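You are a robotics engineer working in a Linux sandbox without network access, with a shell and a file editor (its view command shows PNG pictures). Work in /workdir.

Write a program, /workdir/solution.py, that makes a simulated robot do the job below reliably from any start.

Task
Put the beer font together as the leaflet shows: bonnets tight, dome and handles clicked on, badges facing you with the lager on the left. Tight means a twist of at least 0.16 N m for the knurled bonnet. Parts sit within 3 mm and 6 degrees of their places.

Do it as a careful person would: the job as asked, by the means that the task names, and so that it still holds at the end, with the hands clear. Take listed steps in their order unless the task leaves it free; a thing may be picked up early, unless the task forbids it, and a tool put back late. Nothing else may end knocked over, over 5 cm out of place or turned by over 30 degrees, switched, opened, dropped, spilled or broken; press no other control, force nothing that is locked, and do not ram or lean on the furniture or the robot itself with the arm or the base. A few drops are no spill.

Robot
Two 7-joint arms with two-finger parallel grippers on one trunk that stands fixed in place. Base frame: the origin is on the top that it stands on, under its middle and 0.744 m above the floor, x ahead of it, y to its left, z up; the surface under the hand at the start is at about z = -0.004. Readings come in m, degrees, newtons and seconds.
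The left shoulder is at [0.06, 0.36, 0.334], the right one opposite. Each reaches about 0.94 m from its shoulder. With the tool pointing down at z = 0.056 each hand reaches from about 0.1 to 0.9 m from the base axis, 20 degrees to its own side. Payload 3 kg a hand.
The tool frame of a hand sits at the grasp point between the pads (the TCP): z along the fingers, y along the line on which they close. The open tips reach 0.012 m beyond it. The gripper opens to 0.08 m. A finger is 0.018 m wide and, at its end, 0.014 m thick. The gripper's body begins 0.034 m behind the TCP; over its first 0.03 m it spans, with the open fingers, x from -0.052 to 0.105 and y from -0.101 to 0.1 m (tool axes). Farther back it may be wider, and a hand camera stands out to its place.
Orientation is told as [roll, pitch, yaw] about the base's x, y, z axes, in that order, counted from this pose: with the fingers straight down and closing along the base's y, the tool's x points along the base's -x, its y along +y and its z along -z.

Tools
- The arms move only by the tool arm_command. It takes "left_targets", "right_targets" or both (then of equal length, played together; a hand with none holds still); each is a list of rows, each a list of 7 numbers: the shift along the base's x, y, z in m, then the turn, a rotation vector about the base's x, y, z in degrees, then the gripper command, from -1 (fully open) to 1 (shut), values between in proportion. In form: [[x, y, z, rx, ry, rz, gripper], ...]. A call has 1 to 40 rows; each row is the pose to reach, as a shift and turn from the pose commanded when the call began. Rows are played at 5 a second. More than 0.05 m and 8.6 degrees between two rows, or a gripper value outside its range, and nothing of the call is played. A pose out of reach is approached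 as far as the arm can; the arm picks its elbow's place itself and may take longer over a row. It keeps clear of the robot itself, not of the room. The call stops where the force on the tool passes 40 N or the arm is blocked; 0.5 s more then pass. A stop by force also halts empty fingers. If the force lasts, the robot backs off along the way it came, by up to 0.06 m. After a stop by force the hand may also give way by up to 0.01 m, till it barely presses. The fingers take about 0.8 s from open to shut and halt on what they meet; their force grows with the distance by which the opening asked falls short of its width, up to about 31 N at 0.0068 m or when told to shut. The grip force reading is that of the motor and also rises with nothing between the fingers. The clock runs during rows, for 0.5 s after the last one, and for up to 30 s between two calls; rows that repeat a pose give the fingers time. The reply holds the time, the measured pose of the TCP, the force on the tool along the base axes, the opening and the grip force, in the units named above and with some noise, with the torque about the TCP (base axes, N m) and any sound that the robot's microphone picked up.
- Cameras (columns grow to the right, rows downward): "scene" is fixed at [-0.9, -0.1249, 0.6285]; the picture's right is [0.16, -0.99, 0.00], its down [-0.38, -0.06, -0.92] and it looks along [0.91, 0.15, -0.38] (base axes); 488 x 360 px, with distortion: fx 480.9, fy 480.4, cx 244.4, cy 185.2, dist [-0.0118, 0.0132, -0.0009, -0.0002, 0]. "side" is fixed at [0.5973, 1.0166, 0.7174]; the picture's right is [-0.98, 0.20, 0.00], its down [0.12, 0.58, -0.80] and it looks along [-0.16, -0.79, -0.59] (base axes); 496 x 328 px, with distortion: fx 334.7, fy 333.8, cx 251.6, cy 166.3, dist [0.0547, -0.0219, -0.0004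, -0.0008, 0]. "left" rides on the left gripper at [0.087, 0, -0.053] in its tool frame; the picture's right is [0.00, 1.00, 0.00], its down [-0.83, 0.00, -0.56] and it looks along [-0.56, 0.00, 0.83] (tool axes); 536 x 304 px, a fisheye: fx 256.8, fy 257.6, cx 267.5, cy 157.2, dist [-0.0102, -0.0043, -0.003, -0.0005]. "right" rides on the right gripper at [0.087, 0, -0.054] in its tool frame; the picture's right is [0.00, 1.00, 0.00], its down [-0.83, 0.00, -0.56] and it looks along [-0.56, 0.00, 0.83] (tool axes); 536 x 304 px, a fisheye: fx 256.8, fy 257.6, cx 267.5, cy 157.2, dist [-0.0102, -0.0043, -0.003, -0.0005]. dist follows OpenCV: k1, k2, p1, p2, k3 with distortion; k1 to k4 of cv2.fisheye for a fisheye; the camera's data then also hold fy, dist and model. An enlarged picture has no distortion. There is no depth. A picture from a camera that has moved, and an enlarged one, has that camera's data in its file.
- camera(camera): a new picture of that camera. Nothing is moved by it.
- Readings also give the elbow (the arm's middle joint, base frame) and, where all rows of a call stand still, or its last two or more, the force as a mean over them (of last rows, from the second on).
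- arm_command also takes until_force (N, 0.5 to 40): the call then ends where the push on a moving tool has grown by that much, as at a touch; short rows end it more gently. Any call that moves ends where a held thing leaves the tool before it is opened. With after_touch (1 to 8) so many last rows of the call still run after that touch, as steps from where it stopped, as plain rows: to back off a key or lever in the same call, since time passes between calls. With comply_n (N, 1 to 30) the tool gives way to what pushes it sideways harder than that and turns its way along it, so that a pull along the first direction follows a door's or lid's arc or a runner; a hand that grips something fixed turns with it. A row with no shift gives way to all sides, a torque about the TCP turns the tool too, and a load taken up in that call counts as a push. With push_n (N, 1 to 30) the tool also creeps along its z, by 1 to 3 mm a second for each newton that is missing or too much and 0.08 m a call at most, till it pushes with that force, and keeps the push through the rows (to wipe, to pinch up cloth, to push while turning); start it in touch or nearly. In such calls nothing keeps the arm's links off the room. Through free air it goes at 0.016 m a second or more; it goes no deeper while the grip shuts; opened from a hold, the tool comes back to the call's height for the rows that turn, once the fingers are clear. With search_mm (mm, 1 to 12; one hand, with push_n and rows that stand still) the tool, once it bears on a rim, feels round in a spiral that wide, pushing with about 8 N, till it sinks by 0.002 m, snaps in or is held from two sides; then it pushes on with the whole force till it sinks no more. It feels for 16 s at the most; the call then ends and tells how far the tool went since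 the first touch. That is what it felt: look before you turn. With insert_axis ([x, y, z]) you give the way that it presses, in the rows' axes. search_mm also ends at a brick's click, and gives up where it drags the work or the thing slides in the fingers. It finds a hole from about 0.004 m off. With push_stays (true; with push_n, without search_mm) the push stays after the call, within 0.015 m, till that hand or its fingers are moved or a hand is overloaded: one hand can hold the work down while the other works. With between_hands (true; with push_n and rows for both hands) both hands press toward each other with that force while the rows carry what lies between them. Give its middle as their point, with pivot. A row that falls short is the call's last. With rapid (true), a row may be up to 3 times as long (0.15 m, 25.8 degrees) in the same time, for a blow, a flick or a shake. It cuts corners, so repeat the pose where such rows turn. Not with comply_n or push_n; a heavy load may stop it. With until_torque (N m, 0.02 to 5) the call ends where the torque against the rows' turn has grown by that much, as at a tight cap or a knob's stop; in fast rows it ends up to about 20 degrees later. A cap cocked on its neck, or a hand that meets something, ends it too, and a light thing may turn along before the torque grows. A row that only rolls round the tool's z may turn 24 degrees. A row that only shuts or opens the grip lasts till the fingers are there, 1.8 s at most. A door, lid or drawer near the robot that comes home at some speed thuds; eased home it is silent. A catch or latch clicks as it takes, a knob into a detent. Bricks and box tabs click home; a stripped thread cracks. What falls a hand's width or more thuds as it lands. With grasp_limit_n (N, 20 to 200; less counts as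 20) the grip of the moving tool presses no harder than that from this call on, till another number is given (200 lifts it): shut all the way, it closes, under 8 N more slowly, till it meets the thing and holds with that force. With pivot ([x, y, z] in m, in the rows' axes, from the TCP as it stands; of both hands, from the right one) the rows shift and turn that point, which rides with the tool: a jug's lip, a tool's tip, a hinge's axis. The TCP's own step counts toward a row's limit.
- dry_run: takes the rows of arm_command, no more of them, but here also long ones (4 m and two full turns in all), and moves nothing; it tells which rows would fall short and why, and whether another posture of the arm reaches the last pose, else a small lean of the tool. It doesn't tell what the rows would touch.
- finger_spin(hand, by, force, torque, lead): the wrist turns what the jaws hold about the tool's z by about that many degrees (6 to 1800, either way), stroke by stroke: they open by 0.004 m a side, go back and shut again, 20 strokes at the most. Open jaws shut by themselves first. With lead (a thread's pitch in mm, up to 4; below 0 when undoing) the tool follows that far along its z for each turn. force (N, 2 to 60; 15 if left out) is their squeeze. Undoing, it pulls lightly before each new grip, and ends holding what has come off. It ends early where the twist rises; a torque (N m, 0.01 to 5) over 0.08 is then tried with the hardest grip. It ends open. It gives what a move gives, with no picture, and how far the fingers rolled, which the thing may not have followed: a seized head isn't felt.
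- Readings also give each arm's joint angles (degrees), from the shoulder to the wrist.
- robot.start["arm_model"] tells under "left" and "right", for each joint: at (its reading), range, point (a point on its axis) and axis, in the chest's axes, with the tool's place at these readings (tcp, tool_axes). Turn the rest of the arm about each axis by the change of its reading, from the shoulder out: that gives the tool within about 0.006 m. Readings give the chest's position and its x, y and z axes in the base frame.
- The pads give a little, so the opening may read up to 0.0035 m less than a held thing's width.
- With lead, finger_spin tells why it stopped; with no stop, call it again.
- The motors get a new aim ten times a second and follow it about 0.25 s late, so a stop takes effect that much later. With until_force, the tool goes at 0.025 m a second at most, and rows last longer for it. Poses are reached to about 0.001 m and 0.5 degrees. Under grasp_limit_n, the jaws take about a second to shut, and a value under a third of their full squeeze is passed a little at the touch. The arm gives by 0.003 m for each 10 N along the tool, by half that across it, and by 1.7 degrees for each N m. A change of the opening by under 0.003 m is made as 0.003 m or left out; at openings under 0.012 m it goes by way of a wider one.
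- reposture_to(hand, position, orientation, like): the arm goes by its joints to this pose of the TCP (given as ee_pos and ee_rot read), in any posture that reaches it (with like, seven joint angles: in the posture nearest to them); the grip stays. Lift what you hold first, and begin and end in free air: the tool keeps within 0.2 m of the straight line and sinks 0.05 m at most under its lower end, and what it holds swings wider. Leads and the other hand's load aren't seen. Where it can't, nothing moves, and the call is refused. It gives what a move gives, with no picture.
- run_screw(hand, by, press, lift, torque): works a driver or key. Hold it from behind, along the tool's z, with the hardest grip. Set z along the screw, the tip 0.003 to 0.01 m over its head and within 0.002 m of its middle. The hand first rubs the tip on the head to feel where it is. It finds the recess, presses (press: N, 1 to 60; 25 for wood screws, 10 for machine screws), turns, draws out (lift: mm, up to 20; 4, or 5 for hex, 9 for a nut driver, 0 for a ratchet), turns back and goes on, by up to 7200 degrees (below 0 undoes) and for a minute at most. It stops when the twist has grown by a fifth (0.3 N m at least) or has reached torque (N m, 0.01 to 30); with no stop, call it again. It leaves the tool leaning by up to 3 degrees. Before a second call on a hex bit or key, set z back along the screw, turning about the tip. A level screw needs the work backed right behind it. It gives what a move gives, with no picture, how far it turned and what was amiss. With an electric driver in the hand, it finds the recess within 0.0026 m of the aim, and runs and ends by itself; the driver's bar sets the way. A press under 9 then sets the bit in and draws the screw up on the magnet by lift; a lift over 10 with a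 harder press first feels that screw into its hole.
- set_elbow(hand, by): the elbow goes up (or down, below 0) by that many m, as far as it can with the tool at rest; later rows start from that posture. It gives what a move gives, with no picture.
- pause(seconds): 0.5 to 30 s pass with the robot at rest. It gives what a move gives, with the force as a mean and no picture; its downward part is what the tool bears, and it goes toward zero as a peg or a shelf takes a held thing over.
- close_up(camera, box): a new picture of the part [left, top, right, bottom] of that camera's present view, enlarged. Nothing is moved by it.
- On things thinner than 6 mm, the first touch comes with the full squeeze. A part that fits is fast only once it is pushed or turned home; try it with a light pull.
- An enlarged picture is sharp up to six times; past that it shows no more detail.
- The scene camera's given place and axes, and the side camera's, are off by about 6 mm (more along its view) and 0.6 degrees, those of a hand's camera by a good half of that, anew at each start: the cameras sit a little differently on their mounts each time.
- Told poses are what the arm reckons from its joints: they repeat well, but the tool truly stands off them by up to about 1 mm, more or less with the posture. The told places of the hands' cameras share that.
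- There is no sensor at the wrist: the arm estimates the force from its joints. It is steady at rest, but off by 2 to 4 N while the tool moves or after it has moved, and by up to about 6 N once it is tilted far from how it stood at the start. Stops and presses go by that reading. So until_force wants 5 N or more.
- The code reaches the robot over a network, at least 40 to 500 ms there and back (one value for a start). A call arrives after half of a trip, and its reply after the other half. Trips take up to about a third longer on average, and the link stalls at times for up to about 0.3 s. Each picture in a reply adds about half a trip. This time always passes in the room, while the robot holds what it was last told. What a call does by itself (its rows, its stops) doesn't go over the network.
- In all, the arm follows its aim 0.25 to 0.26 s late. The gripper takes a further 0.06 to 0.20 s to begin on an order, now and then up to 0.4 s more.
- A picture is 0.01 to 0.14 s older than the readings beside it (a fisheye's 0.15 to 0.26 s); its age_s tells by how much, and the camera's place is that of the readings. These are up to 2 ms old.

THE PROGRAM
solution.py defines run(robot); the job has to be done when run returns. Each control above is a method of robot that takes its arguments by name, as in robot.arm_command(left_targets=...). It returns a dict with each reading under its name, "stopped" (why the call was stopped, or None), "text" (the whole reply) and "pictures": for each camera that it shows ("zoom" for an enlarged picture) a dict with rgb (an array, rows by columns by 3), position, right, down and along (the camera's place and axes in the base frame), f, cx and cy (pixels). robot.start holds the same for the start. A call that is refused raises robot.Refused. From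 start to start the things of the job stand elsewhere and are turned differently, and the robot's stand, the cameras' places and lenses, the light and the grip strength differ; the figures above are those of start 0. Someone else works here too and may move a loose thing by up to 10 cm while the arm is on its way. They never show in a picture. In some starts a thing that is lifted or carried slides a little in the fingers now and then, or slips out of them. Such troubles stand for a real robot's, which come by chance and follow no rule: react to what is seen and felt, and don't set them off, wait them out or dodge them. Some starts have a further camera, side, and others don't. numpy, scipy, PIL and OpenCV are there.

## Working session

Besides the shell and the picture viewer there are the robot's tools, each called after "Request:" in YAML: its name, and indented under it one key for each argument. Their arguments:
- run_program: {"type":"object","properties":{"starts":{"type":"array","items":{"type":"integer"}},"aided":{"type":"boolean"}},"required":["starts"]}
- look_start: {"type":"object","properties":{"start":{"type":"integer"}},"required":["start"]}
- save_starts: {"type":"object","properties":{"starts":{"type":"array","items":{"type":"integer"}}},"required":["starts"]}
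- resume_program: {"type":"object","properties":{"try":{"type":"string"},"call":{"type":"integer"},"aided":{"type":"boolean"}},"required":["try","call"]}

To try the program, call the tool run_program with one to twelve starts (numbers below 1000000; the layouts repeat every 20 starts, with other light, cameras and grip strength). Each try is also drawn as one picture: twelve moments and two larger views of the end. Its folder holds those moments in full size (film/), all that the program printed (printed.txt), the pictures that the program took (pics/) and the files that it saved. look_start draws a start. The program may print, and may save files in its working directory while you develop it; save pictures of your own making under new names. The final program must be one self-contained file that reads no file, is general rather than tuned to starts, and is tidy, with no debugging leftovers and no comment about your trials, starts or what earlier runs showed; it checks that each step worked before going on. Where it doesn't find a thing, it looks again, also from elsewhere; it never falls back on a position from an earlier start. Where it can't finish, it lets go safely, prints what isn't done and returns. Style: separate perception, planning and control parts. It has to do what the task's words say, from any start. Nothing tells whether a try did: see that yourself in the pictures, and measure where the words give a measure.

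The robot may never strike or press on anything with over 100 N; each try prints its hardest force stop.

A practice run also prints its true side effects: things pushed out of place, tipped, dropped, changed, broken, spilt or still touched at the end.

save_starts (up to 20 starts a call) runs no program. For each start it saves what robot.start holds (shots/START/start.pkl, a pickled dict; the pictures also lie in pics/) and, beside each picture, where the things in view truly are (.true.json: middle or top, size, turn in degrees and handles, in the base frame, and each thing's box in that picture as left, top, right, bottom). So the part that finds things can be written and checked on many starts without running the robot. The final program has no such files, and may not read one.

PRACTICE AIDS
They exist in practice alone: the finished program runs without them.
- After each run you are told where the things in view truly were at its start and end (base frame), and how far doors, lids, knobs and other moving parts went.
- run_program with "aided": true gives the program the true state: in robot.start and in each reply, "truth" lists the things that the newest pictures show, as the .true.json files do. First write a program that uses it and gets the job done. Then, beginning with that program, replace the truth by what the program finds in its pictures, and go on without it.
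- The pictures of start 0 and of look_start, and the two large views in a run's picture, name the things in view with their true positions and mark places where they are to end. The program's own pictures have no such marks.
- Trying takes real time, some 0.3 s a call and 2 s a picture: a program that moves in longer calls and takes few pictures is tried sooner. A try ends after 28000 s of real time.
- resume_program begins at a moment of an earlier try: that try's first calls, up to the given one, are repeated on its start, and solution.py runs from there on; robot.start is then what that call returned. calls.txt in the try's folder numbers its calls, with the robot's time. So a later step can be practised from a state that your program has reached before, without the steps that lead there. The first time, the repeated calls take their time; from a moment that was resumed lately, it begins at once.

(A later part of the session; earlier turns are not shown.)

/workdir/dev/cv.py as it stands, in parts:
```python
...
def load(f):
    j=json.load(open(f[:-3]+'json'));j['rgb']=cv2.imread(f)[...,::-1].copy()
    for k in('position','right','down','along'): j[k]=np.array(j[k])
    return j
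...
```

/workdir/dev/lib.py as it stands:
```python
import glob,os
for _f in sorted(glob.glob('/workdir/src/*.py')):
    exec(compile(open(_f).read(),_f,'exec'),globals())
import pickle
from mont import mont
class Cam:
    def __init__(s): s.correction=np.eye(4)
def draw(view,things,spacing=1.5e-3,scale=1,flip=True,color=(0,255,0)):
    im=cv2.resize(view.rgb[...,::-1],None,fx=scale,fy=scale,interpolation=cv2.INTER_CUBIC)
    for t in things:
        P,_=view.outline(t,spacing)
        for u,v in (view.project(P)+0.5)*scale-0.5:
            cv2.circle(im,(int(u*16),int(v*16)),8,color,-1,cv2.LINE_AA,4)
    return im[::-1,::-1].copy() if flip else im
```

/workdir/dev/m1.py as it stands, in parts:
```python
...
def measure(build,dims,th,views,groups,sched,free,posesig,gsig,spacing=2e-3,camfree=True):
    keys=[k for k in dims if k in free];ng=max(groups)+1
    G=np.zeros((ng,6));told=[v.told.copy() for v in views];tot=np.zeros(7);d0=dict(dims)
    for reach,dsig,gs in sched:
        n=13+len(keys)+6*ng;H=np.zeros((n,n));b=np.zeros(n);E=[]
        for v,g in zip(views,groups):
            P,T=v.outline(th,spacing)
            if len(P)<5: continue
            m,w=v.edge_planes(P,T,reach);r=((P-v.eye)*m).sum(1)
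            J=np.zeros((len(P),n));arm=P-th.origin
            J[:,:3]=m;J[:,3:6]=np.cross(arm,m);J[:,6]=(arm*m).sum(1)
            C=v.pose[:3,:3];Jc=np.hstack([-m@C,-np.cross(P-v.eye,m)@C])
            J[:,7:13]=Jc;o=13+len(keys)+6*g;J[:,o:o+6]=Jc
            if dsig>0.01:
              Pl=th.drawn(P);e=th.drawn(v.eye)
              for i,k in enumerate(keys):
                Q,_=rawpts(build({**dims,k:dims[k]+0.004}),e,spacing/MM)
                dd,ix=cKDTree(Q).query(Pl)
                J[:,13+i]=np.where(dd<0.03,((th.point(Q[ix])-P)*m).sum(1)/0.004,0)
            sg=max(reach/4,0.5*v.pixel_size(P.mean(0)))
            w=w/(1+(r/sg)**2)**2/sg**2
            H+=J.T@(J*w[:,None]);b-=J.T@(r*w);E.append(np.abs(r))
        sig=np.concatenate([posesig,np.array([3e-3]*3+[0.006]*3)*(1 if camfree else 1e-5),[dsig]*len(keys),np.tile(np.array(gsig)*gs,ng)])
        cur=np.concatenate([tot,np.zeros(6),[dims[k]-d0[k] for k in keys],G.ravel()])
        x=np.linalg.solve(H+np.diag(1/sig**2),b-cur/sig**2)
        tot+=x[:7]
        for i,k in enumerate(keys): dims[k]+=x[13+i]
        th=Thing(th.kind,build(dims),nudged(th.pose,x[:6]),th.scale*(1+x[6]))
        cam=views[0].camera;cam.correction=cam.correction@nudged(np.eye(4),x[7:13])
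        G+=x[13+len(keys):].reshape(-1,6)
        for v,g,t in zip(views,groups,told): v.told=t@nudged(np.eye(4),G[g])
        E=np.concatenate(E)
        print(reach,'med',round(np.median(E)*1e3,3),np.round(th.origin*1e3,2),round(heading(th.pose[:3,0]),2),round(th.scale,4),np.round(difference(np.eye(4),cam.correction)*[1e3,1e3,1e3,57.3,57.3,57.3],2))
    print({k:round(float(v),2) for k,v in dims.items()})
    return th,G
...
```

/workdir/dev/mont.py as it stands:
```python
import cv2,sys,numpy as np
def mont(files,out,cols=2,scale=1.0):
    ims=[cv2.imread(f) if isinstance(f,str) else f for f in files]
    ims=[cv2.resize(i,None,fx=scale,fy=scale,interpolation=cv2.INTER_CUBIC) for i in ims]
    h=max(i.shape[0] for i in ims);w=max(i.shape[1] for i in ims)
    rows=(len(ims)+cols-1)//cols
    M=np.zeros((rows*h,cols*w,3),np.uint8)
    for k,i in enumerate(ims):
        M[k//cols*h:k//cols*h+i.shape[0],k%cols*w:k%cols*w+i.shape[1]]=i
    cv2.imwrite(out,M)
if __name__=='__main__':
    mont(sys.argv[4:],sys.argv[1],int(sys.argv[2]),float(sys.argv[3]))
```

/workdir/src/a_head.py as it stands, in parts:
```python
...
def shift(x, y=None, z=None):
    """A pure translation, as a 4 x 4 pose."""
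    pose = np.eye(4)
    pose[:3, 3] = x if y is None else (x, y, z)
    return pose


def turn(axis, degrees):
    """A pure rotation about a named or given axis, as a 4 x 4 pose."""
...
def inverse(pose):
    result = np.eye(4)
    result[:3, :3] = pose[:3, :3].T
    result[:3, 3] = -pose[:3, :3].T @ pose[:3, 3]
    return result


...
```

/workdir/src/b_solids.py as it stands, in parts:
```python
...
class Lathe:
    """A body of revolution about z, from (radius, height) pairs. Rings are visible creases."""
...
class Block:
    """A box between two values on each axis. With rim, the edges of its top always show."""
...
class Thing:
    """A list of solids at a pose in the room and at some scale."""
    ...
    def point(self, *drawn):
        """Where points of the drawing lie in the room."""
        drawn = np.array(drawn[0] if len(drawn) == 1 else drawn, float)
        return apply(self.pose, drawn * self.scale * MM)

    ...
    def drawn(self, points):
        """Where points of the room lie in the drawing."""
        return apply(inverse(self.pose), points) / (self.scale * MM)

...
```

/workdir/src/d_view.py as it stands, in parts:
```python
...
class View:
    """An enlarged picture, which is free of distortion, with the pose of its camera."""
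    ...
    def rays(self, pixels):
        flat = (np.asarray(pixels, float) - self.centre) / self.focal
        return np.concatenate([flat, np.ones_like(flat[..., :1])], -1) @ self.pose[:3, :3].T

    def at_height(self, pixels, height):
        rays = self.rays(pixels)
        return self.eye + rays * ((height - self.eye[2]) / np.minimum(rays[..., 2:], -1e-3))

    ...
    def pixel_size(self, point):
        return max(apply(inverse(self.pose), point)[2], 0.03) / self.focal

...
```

```bash
cd /workdir; cp runs/006_start8/d2.pkl dev/; head -18 runs/006_start8/printed.txt | sed -e 's/row 2 (row 2: //; s/; no clear.* / /; s/the arm would meet//'; cd dev; cat > m2.py <<'E'
from m1 import *
np.set_printoptions(suppress=True,linewidth=150)
D=pickle.load(open('d2.pkl','rb'))
dims=dict(px0=-165,px1=45,py=110,pz=6,sx0=-35,sx1=30,sy=95,sr=3.5,sz=7,fr=36,fz=9,fz2=16,cr=25,cz=232,cri=22,cri2=21,bz=190,br=19,by=99.5,slx=7.8,sl0=32.5,sl1=92,slz=222,tx=-75,ty=62,tz=211,nr=12.5,nri=9.5,nri2=8.5,tr=15,tz1=200,tz0=175,ar=7.5,az=190,pz0=138,pr0=5,pr1=7.7)
def font(d):
    g=type('g',(),d)
    S=[Block((g.px0,g.px1),(-g.py,g.py),(0,g.pz)),
       Lathe([(g.fr,g.pz),(g.fr,g.fz),(g.cr,g.fz2),(g.cr,g.cz)],rings=[(g.cr,g.cz),(g.cri,g.cz)]),
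       Lathe([(g.br-2,-g.by),(g.br,2-g.by),(g.br,g.by-2),(g.br-2,g.by)],pose=shift(0,0,g.bz)@turn('x',90))]
    for s in(1,-1):
        S+=[Block((-g.slx,g.slx),(s*g.sl0,s*g.sl1),(g.bz+15,g.slz)),
            Lathe([(g.pr0,g.pz0),(g.pr1,g.tz0-3),(g.tr-3,g.tz0-3),(g.tr,g.tz0),(g.tr,g.tz1),(g.nr,g.tz1),(g.nr,g.tz)],rings=[(g.nr,g.tz),(g.nri,g.tz),(g.tr,g.tz1)],pose=shift(g.tx,s*g.ty,0)),
            Lathe([(g.ar,g.tx),(g.ar,0)],pose=shift(0,s*g.ty,g.az)@turn('y',90))]
        S+=[Lathe([(g.sr,g.sz-1),(g.sr,g.sz)],rings=[(g.sr,g.sz)],outlined=False,pose=shift(x,s*g.sy,0)) for x in(g.sx0,g.sx1)]
    return S
if __name__=='__main__':
    cam=Cam();idx=[i for i in range(36)]
    V=[View(D[i],cam) for i in idx]
    th=Thing('font',font(dims),shift(0.420,-0.0615,-0.002)@turn('z',6.2),0.168/0.18)
    sched=[(6e-3,1e-3,1e-3)]*4+[(3e-3,1e-3,1e-3)]*3+[(1.5e-3,3,1e-3)]*3+[(0.8e-3,3,0.1)]*3
    th,G=measure(font,dims,th,V,[i//4 for i in idx],sched,dims,[.01,.01,.01,1e-7,1e-7,.1,1e-7],[3e-4]*3+[5e-4]*3)
    print(np.round(G*[1e3,1e3,1e3,57.3,57.3,57.3],2))
    pickle.dump((dims,th.pose,cam.correction,G),open('m2.pkl','wb'))
    mont([draw(V[i],[th],1.5e-3,1) for i in(7,23,31,21,29)]+[D[38]['rgb'][::-1,::-1,::-1]],'../v/a.png',3)
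E
OMP_NUM_THREADS=1 OPENBLAS_NUM_THREADS=1 python3 m2.py
```

```text
rep [0.12, 0.74, 0.48] [0, 0, 80] -> [0.12, 0.7398, 0.4799] [0.0, 0.0, 79.7] [-77.6, -31.4, -2.6, 127.6, -1.4, 83.7, 0.1] None sim 3.3 real 2.1
rep [0.4, -0.2, 0.45] [0, 0, 20] -> [0.3995, -0.1996, 0.4505] [-0.2, -0.1, 19.7] [23.5, -33.5, 1.5, 133.5, 0.6, 79.8, 4.9] None sim 4.9 real 1.0
dry [[0.3, 0, 0.02], [-0.1, 0, 0.02]] [0. 0. 0.]   the robot's body; short by 0.243 m and 0.0 degrees 0.4
dry [[0.3, 0, 0.02], [-0.1, 0, 0.02]] [ 0.  0. 90.]   the robot's body; short by 0.236 m and 0.0 degrees 0.6
dry [[0.3, 0, 0.15], [-0.1, 0, 0.15]] [0. 0. 0.]   the robot's body; short by 0.203 m and 0.0 degrees 0.4
dry [[0.3, 0, 0.15], [-0.1, 0, 0.15]] [ 0.  0. 90.]   the robot's body; short by 0.2 m and 0.0 degrees 0.4
dry [[0.3, 0, 0.3], [-0.1, 0, 0.3]] [0. 0. 0.]   the robot's body; short by 0.172 m and 0.0 degrees 0.4
dry [[0.3, 0, 0.3], [-0.1, 0, 0.3]] [ 0.  0. 90.]   the robot's body; short by 0.166 m and 0.0 degrees 0.4
dry [[0.3, 0, 0.45], [-0.1, 0, 0.45]] [0. 0. 0.]   the robot's body; short by 0.136 m and 0.0 degrees 0.4
dry [[0.3, 0, 0.45], [-0.1, 0, 0.45]] [ 0.  0. 90.]   the robot's body; short by 0.133 m and 0.0 degrees 0.4
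dry [[0.5, -0.36, 0.02], [0.1, -0.36, 0.02]] [0. 0. 0.]  joint 4, 6 at its end (1 is at the shoulder); short by 0.171 m and 0.0 degrees 0.4
dry [[0.5, -0.36, 0.02], [0.1, -0.36, 0.02]] [ 0.  0. 90.]  joint 4, 6 at its end (1 is at the shoulder); short by 0.171 m and 0.0 degrees 0.4
dry [[0.5, -0.36, 0.02], [0.1, -0.36, 0.02]] [  0.   0. 179.]   the robot's body; short by 0.114 m and 0.0 degrees 0.5
dry [[0.5, -0.36, 0.02], [0.1, -0.36, 0.02]] [ 0. 25.  0.]   the robot's body; short by 0.134 m and 0.0 degrees 0.5
dry [[0.5, -0.36, 0.02], [0.1, -0.36, 0.02]] [  0. -25. 179.]  joint 4, 7 at its end (1 is at the shoulder); short by 0.129 m and 0.0 degrees 0.5
dry [[0.5, -0.36, 0.2], [0.1, -0.36, 0.2]] [0. 0. 0.]   the robot's body; short by 0.217 m and 0.0 degrees 0.4
dry [[0.5, -0.36, 0.2], [0.1, -0.36, 0.2]] [ 0.  0. 90.]   the robot's body; short by 0.216 m and 0.0 degrees 0.4
dry [[0.5, -0.36, 0.2], [0.1, -0.36, 0.2]] [  0.   0. 179.]   the robot's body; short by 0.217 m and 0.0 degrees 0.5
0.006 med 2.416 [419.86 -61.38  -1.72] 6.39 0.9333 [-0.27  0.18 -0.22  0.13 -0.01 -0.2 ]
0.006 med 1.974 [419.76 -61.16  -1.59] 6.65 0.9333 [-0.42  0.13 -0.49  0.21 -0.06 -0.46]
0.006 med 1.538 [419.82 -61.14  -1.76] 6.64 0.9333 [-0.47 -0.34 -0.56  0.21 -0.16 -0.47]
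0.006 med 1.178 [420.03 -61.24  -1.96] 6.43 0.9333 [-0.64 -0.86 -0.56  0.18 -0.26 -0.32]
0.003 med 0.715 [420.14 -61.25  -2.1 ] 6.34 0.9333 [-0.81 -1.06 -0.55  0.16 -0.28 -0.26]
0.003 med 0.64 [420.27 -61.27  -2.24] 6.27 0.9333 [-1.03 -1.26 -0.47  0.15 -0.29 -0.2 ]
0.003 med 0.577 [420.38 -61.31  -2.39] 6.22 0.9333 [-1.24 -1.45 -0.37  0.14 -0.29 -0.15]
0.0015 med 0.436 [420.4  -61.32  -1.92] 6.21 0.9333 [-1.35 -1.44 -0.16  0.16 -0.29 -0.15]
0.0015 med 0.364 [420.45 -61.35  -1.65] 6.2 0.9333 [-1.45 -1.45 -0.09  0.17 -0.28 -0.14]
0.0015 med 0.331 [420.52 -61.39  -1.53] 6.18 0.9333 [-1.56 -1.47 -0.14  0.17 -0.28 -0.13]
0.0008 med 0.26 [420.53 -61.4   -1.57] 6.19 0.9333 [-1.66 -1.55 -0.1   0.17 -0.26 -0.14]
0.0008 med 0.237 [420.55 -61.42  -1.59] 6.18 0.9333 [-1.75 -1.62 -0.05  0.16 -0.26 -0.13]
0.0008 med 0.219 [420.56 -61.44  -1.6 ] 6.17 0.9333 [-1.82 -1.69  0.01  0.15 -0.25 -0.12]
{'px0': -165.02, 'px1': 45.11, 'py': 110.07, 'pz': 3.76, 'sx0': -34.91, 'sx1': 30.18, 'sy': 95.22, 'sr': 3.47, 'sz': 5.99, 'fr': 35.92, 'fz': 9.65, 'fz2': 18.83, 'cr': 24.89, 'cz': 231.38, 'cri': 22.24, 'cri2': 21.0, 'bz': 189.65, 'br': 18.8, 'by': 99.86, 'slx': 7.66, 'sl0': 32.51, 'sl1': 91.9, 'slz': 220.99, 'tx': -75.1, 'ty': 62.13, 'tz': 210.0, 'nr': 12.31, 'nri': 9.35, 'nri2': 8.5, 'tr': 14.26, 'tz1': 198.66, 'tz0': 172.98, 'ar': 7.43, 'az': 189.3, 'pz0': 137.51, 'pr0': 5.22, 'pr1': 7.5}
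[[-0.02 -0.09  0.03  0.   -0.   -0.  ]
 [-0.01  0.08  0.03 -0.01 -0.   -0.  ]
 [ 0.03  0.06  0.03 -0.01  0.    0.  ]
 [ 0.   -0.03 -0.06  0.   -0.   -0.  ]
 [-0.12 -0.03 -0.04  0.01 -0.01 -0.  ]
 [-0.03 -0.02  0.02  0.   -0.    0.  ]
 [ 0.09 -0.02 -0.01  0.    0.01  0.  ]
 [ 0.08  0.05 -0.04 -0.    0.01  0.  ]
 [-0.02 -0.01  0.05 -0.   -0.   -0.  ]]
```

View /workdir/v/a.png

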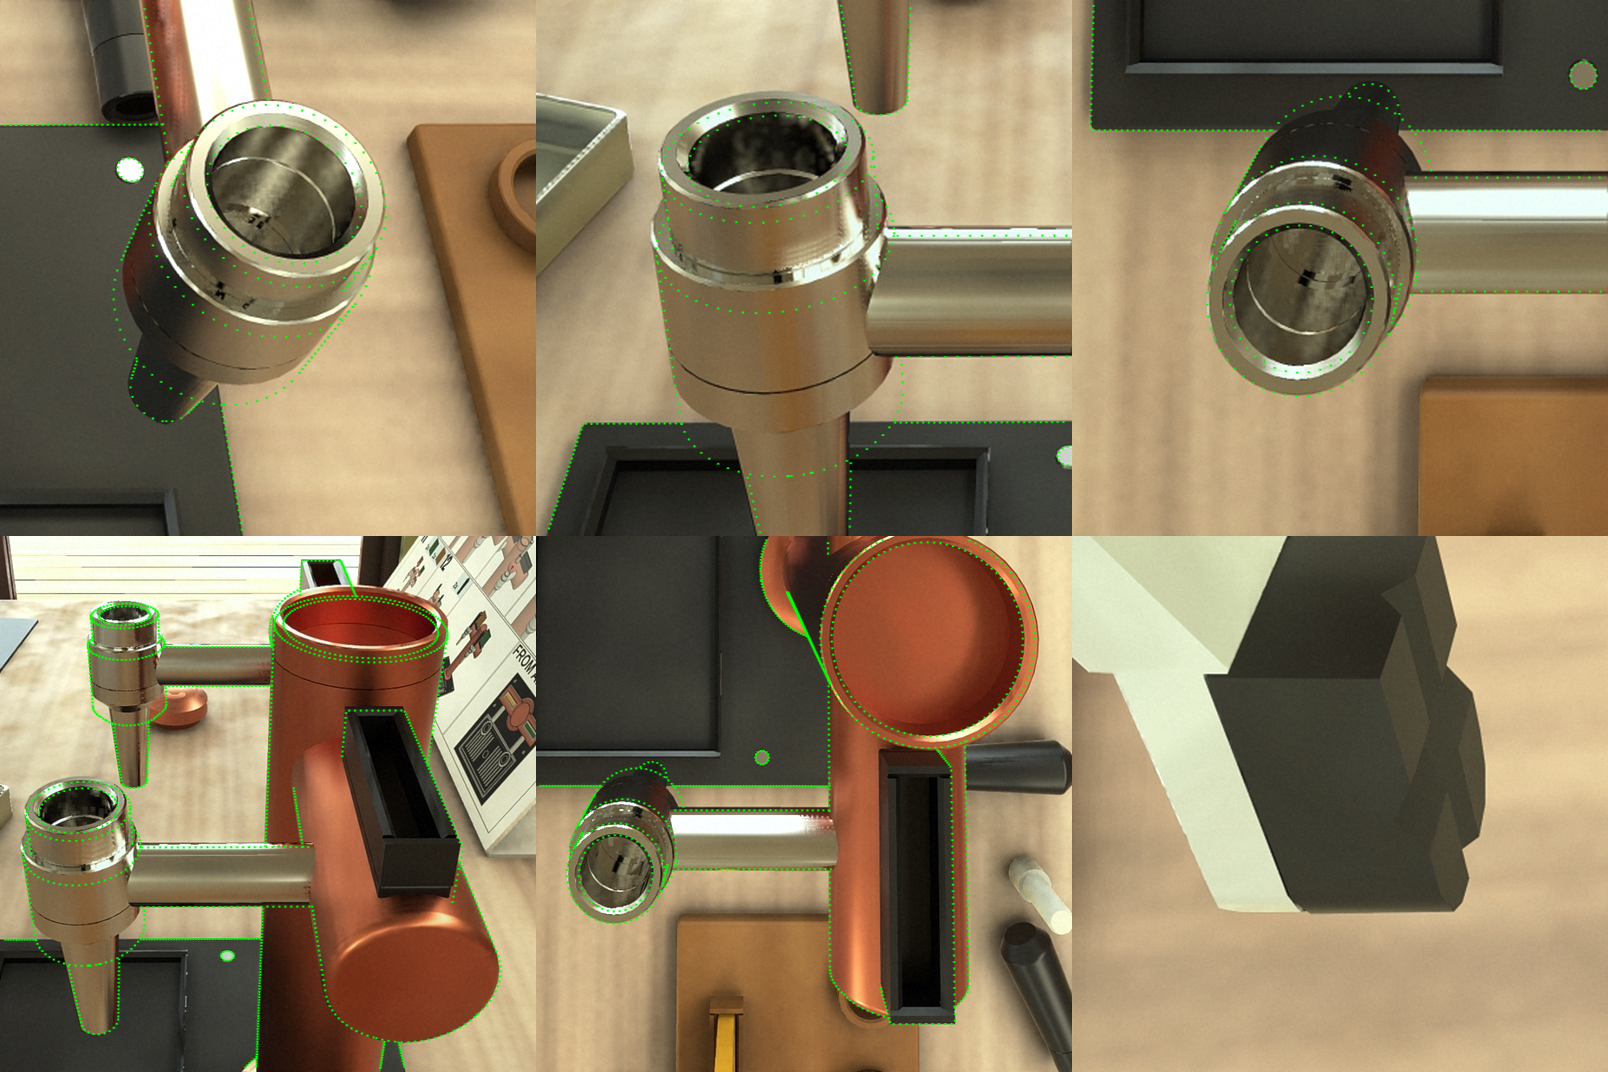

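```bash
cd /workdir/dev; echo 'export OMP_NUM_THREADS=1 OPENBLAS_NUM_THREADS=1' > env.sh; sed -i '1i import os\nos.environ["OMP_NUM_THREADS"]=os.environ["OPENBLAS_NUM_THREADS"]="1"' lib.py
python3 - <<'E'
s=open('m1.py').read()
s=s.replace("n=13+len(keys)+6*ng;H=np.zeros((n,n));b=np.zeros(n);E=[]","n=13+len(keys)+6*ng;E=[];JJ=[];WW=[];RR=[];PX=[]")
s=s.replace("""            sg=max(reach/4,0.5*v.pixel_size(P.mean(0)))
            w=w/(1+(r/sg)**2)**2/sg**2
            H+=J.T@(J*w[:,None]);b-=J.T@(r*w);E.append(np.abs(r))""","""            JJ.append(J);WW.append(w);RR.append(r);PX.append(r*0+v.pixel_size(P.mean(0)));E.append(np.abs(r))""")
s=s.replace("        x=np.linalg.solve(H+np.diag(1/sig**2),b-cur/sig**2)","""        J=np.vstack(JJ);w0=np.concatenate(WW);r=np.concatenate(RR);px=np.concatenate(PX);x=np.zeros(n)
        for f in(1,.7,.5,.35,.25,.25,.25,.25):
            sg=np.maximum(reach*f,0.6*px);w=w0/(1+((r+J@x)/sg)**2)**2/sg**2
            x=np.linalg.solve(J.T@(J*w[:,None])+np.diag(1/sig**2),-J.T@(r*w)-cur/sig**2)""")
s=s.replace("        print(reach,'med'","    if 1:\n        print(reach,'med'")
open('m1.py','w').write(s)
s=open('m2.py').read()
s=s.replace("cz=232","cz=234").replace("tz=211","tz=212").replace("tz1=200,tz0=175","tz1=202,tz0=179").replace("tr=15","tr=14.5").replace("(g.pr1,g.tz0-3),(g.tr-3,g.tz0-3)","(g.pr1,g.tz0)").replace("nr=12.5","nr=12").replace("[(0.8e-3,3,0.1)]*3","[(0.8e-3,3,0.1)]*2+[(0.5e-3,3,0.2)]*2")
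s=s.replace("for i in(7,23,31,21,29)]+[D[38]['rgb'][::-1,::-1,::-1]]","for i in(7,21,29)]")
open('m2.py','w').write(s)
E
python3 m2.py
cat > m3.py <<'E'
from m1 import *
import m2
np.set_printoptions(suppress=True,linewidth=150,precision=2)
dims,pose,corr,G=pickle.load(open('m2.pkl','rb'));s=0.168/0.18
cam=Cam();cam.correction=corr
F=Thing('font',m2.font(dims),pose,s)
def at(i,x,y,z): return F.drawn(View(m2.D[i],cam).at_height(np.array([535-x,535-y]),F.point(0,0,z)[2]))
for z in(5,11): print('frame',z,at(31,1126-1072,73,z),at(31,1503-1072,73,z),at(31,1140-1072,63,z),at(23,603-536,446,z),at(23,990-536,448,z),at(7,176,490,z))
print('slot inner',at(29,888-536,777-536,220),at(29,950-536,777-536,220),at(29,901-536,1006-536,220),at(29,941-536,1006-536,220))
# finger
for i in range(36,42):
    d=m2.D[i];v=View(d,cam);T=shift(d['ee_pos']);T[:3,:3]=Rotation.from_euler('xyz',d['ee_rot'],degrees=True).as_matrix()@np.diag([-1,1,-1])
    print(i,d['width'],d['f'],(inverse(T)@v.pose)[:3,3]*1e3)
    if i==38:
        M=inverse(T)@v.pose
        for x,y in[(1205,675),(1297,908),(1455,911),(1382,679),(1440,893)]:
            r=inverse(T)[:3,:3]@v.rays(np.array([535-(x-1072),535-(y-536)]));print((M[:3,3]+r*(0.0088-M[0,3])/r[0])*1e3)
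D=pickle.load(open('d1.pkl','rb'));ims=[]
def part(name,build,dims,pose,idx,cam,sig,free=None):
    V=[View(D[i],cam) for i in idx]
    th=Thing(name,build(dims),pose,s)
    th,_=measure(build,dims,th,V,[0]*len(V),[(6e-3,1e-3,1e-5)]*3+[(3e-3,1e-3,1e-5)]*2+[(1.5e-3,2,1e-5)]*3+[(0.7e-3,2,1e-5)]*3,free or dims,sig,[1e-4]*6,1e-3,False)
    print('   axis',th.axis)
    ims.append(draw(V[-1],[th],1e-3,.75))
part('handle',lambda d:[Lathe([(d['r0'],0),(d['r0'],d['z1']),(d['r2'],d['z2']),(d['r3'],d['z3']),(d['r4'],d['z4'])])],dict(r0=10.5,z1=18,r2=13,z2=62,r3=11.5,z3=68,r4=7,z4=72),shift(0.54,-0.246,0.009)@turn('z',210)@turn('y',87)@shift(0,0,-0.036*s),[54,55],cam,[.01,.01,.01,.2,.2,.2,1e-7])
part('piston',lambda d:[Lathe([(d['r0'],0),(d['r0'],d['z1']),(d['r2'],d['z1']),(d['r2'],d['z3']),(d['r4'],d['z4'])],rings=[(d['r4'],d['z4']),(d['r0'],d['z1'])])],dict(r0=8,z1=15,r2=6,z3=48.5,r4=5,z4=50),shift(0.584,-0.353,-0.002),[56,57],cam,[.01,.01,1e-6,1e-7,1e-7,1e-7,1e-7])
part('badge',lambda d:[Block((-d['t'],d['t']),(-d['w'],d['w']),(14,d['h']),rim=True)],dict(t=4,w=26,h=58),shift(0.405,-0.382,0.007)@turn('z',6),[58,59],cam,[.01,.01,1e-6,.02,1e-2,.1,1e-7])
cl=Cam()
part('dome',lambda d:[Lathe([(20,0),(20,8),(d['r'],d['z0']),(d['r'],d['z1']),(16,24),(0,28)],rings=[(d['r'],d['z1'])])],dict(r=26,z0=8.01,z1=17),shift(0.316,0.273,-0.002),[61,62],cl,[.01,.01,1e-6,1e-7,1e-7,1e-7,1e-7])
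part('bonnet',lambda d:[Lathe([(d['r'],0),(d['r'],d['z0']),(d['r1'],d['z0']),(d['r1'],d['z1'])],rings=[(d['r1'],d['z1']),(d['ri'],d['z1'])])],dict(r=17,z0=9,r1=16.5,z1=15,ri=7),shift(0.426,0.201,-0.002),[63],cl,[.01,.01,1e-6,1e-7,1e-7,1e-7,1e-7])
part('tray',lambda d:[Block((-d['t'],d['t']),(-d['w'],d['w']),(0,d['h']),rim=True)],dict(t=45,w=90,h=24),shift(0.143,0.115,-0.002)@turn('z',77),[65,66],cl,[.01,.01,1e-6,1e-7,1e-7,.1,1e-7])
mont(ims,'../v/b.png',3)
E
python3 m3.py
```

```text
0.0005 med 0.095 [420.46 -61.64  -1.69] 6.07 0.9333 [-2.09 -2.83  0.6   0.04 -0.24 -0.02]
{'px0': -164.74, 'px1': 45.08, 'py': 109.87, 'pz': 3.8, 'sx0': -34.89, 'sx1': 30.14, 'sy': 95.04, 'sr': 3.47, 'sz': 6.11, 'fr': 35.88, 'fz': 9.64, 'fz2': 17.86, 'cr': 24.92, 'cz': 233.51, 'cri': 21.83, 'cri2': 21.0, 'bz': 189.19, 'br': 18.9, 'by': 99.9, 'slx': 7.57, 'sl0': 32.33, 'sl1': 91.67, 'slz': 221.3, 'tx': -75.02, 'ty': 62.04, 'tz': 211.02, 'nr': 12.04, 'nri': 9.87, 'nri2': 8.5, 'tr': 13.98, 'tz1': 200.8, 'tz0': 179.29, 'ar': 7.9, 'az': 189.41, 'pz0': 137.33, 'pr0': 5.49, 'pr1': 8.37}
[[-0.02 -0.13  0.07  0.01 -0.02  0.  ]
 [-0.03  0.19  0.03 -0.01 -0.01 -0.01]
 [ 0.07  0.06  0.09 -0.01  0.01  0.  ]
 [ 0.03 -0.1  -0.1  -0.01  0.    0.01]
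 [-0.21 -0.15  0.    0.03 -0.01  0.  ]
 [-0.08 -0.02  0.04  0.    0.    0.01]
 [ 0.16 -0.08 -0.11  0.    0.02 -0.  ]
 [ 0.19  0.19 -0.11 -0.01  0.02  0.  ]
 [-0.11  0.03  0.07 -0.02 -0.01 -0.01]]
frame 5 [-154.91  -95.1     5.  ] [-55.63 -95.02   5.  ] [-151.28  -92.52    5.  ] [-157.16  100.47    5.  ] [-55.94  99.17   5.  ] [-55.   -95.15   5.  ]
frame 11 [-153.25  -93.3    11.  ] [-55.41 -93.23  11.  ] [-149.67  -90.76   11.  ] [-155.     94.32   11.  ] [-55.69  93.04  11.  ] [-56.66 -93.64  11.  ]
slot inner [ -7.11 -35.67 220.  ] [  7.95 -35.66 220.  ] [ -4.57 -88.71 220.  ] [  4.95 -88.71 220.  ]
36 0.0801 1384.5 [ 87.72  -2.03 -50.54]
37 0.0801 1384.5 [ 87.72  -2.03 -50.54]
38 0.0499 1498.2 [ 87.72  -2.03 -50.54]
[ 8.8  34.2  -5.44]
[ 8.8  33.97  9.69]
[ 8.8  24.11  9.9 ]
[ 8.8  24.63 -5.23]
[ 8.8  24.73  8.56]
39 0.0499 1498.2 [ 87.72  -2.03 -50.54]
40 0.02 1540.4 [ 87.72  -2.03 -50.54]
41 0.02 1540.4 [ 87.72  -2.03 -50.54]
0.0007 med 0.183 [ 572.39 -229.78    9.6 ] 29.38 0.9333 [-2.09 -2.83  0.6   0.04 -0.24 -0.02]
{'r0': 10.82, 'z1': 17.99, 'r2': 12.47, 'z2': 61.9, 'r3': 11.43, 'z3': 67.89, 'r4': 7.07, 'z4': 71.49}
   axis [-0.84 -0.54 -0.06]
0.0007 med 0.048 [ 583.97 -353.46   -2.  ] -0.0 0.9333 [-2.09 -2.83  0.6   0.04 -0.24 -0.02]
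{'r0': 8.12, 'z1': 15.35, 'r2': 6.04, 'z3': 47.88, 'r4': 5.31, 'z4': 49.86}
   axis [-0. -0.  1.]
0.0007 med 0.061 [ 404.97 -381.61    7.  ] 6.05 0.9333 [-2.09 -2.83  0.6   0.04 -0.24 -0.02]
{'t': 3.97, 'w': 25.66, 'h': 57.55}
   axis [ 0. -0.  1.]
0.0007 med 0.082 [316.07 272.96  -2.  ] -0.0 0.9333 [ 0.  0.  0. -0.  0.  0.]
{'r': 26.22, 'z0': 8.05, 'z1': 17.03}
   axis [-0.  0.  1.]
0.0007 med 0.063 [425.71 201.3   -2.  ] -0.0 0.9333 [0. 0. 0. 0. 0. 0.]
{'r': 16.92, 'z0': 9.07, 'r1': 16.93, 'z1': 14.32, 'ri': 6.63}
   axis [-0.  0.  1.]
0.0007 med 0.067 [142.59 115.91  -2.  ] 77.24 0.9333 [ 0.  0. -0. -0.  0.  0.]
{'t': 45.57, 'w': 90.94, 'h': 19.66}
   axis [-0.  0.  1.]
```

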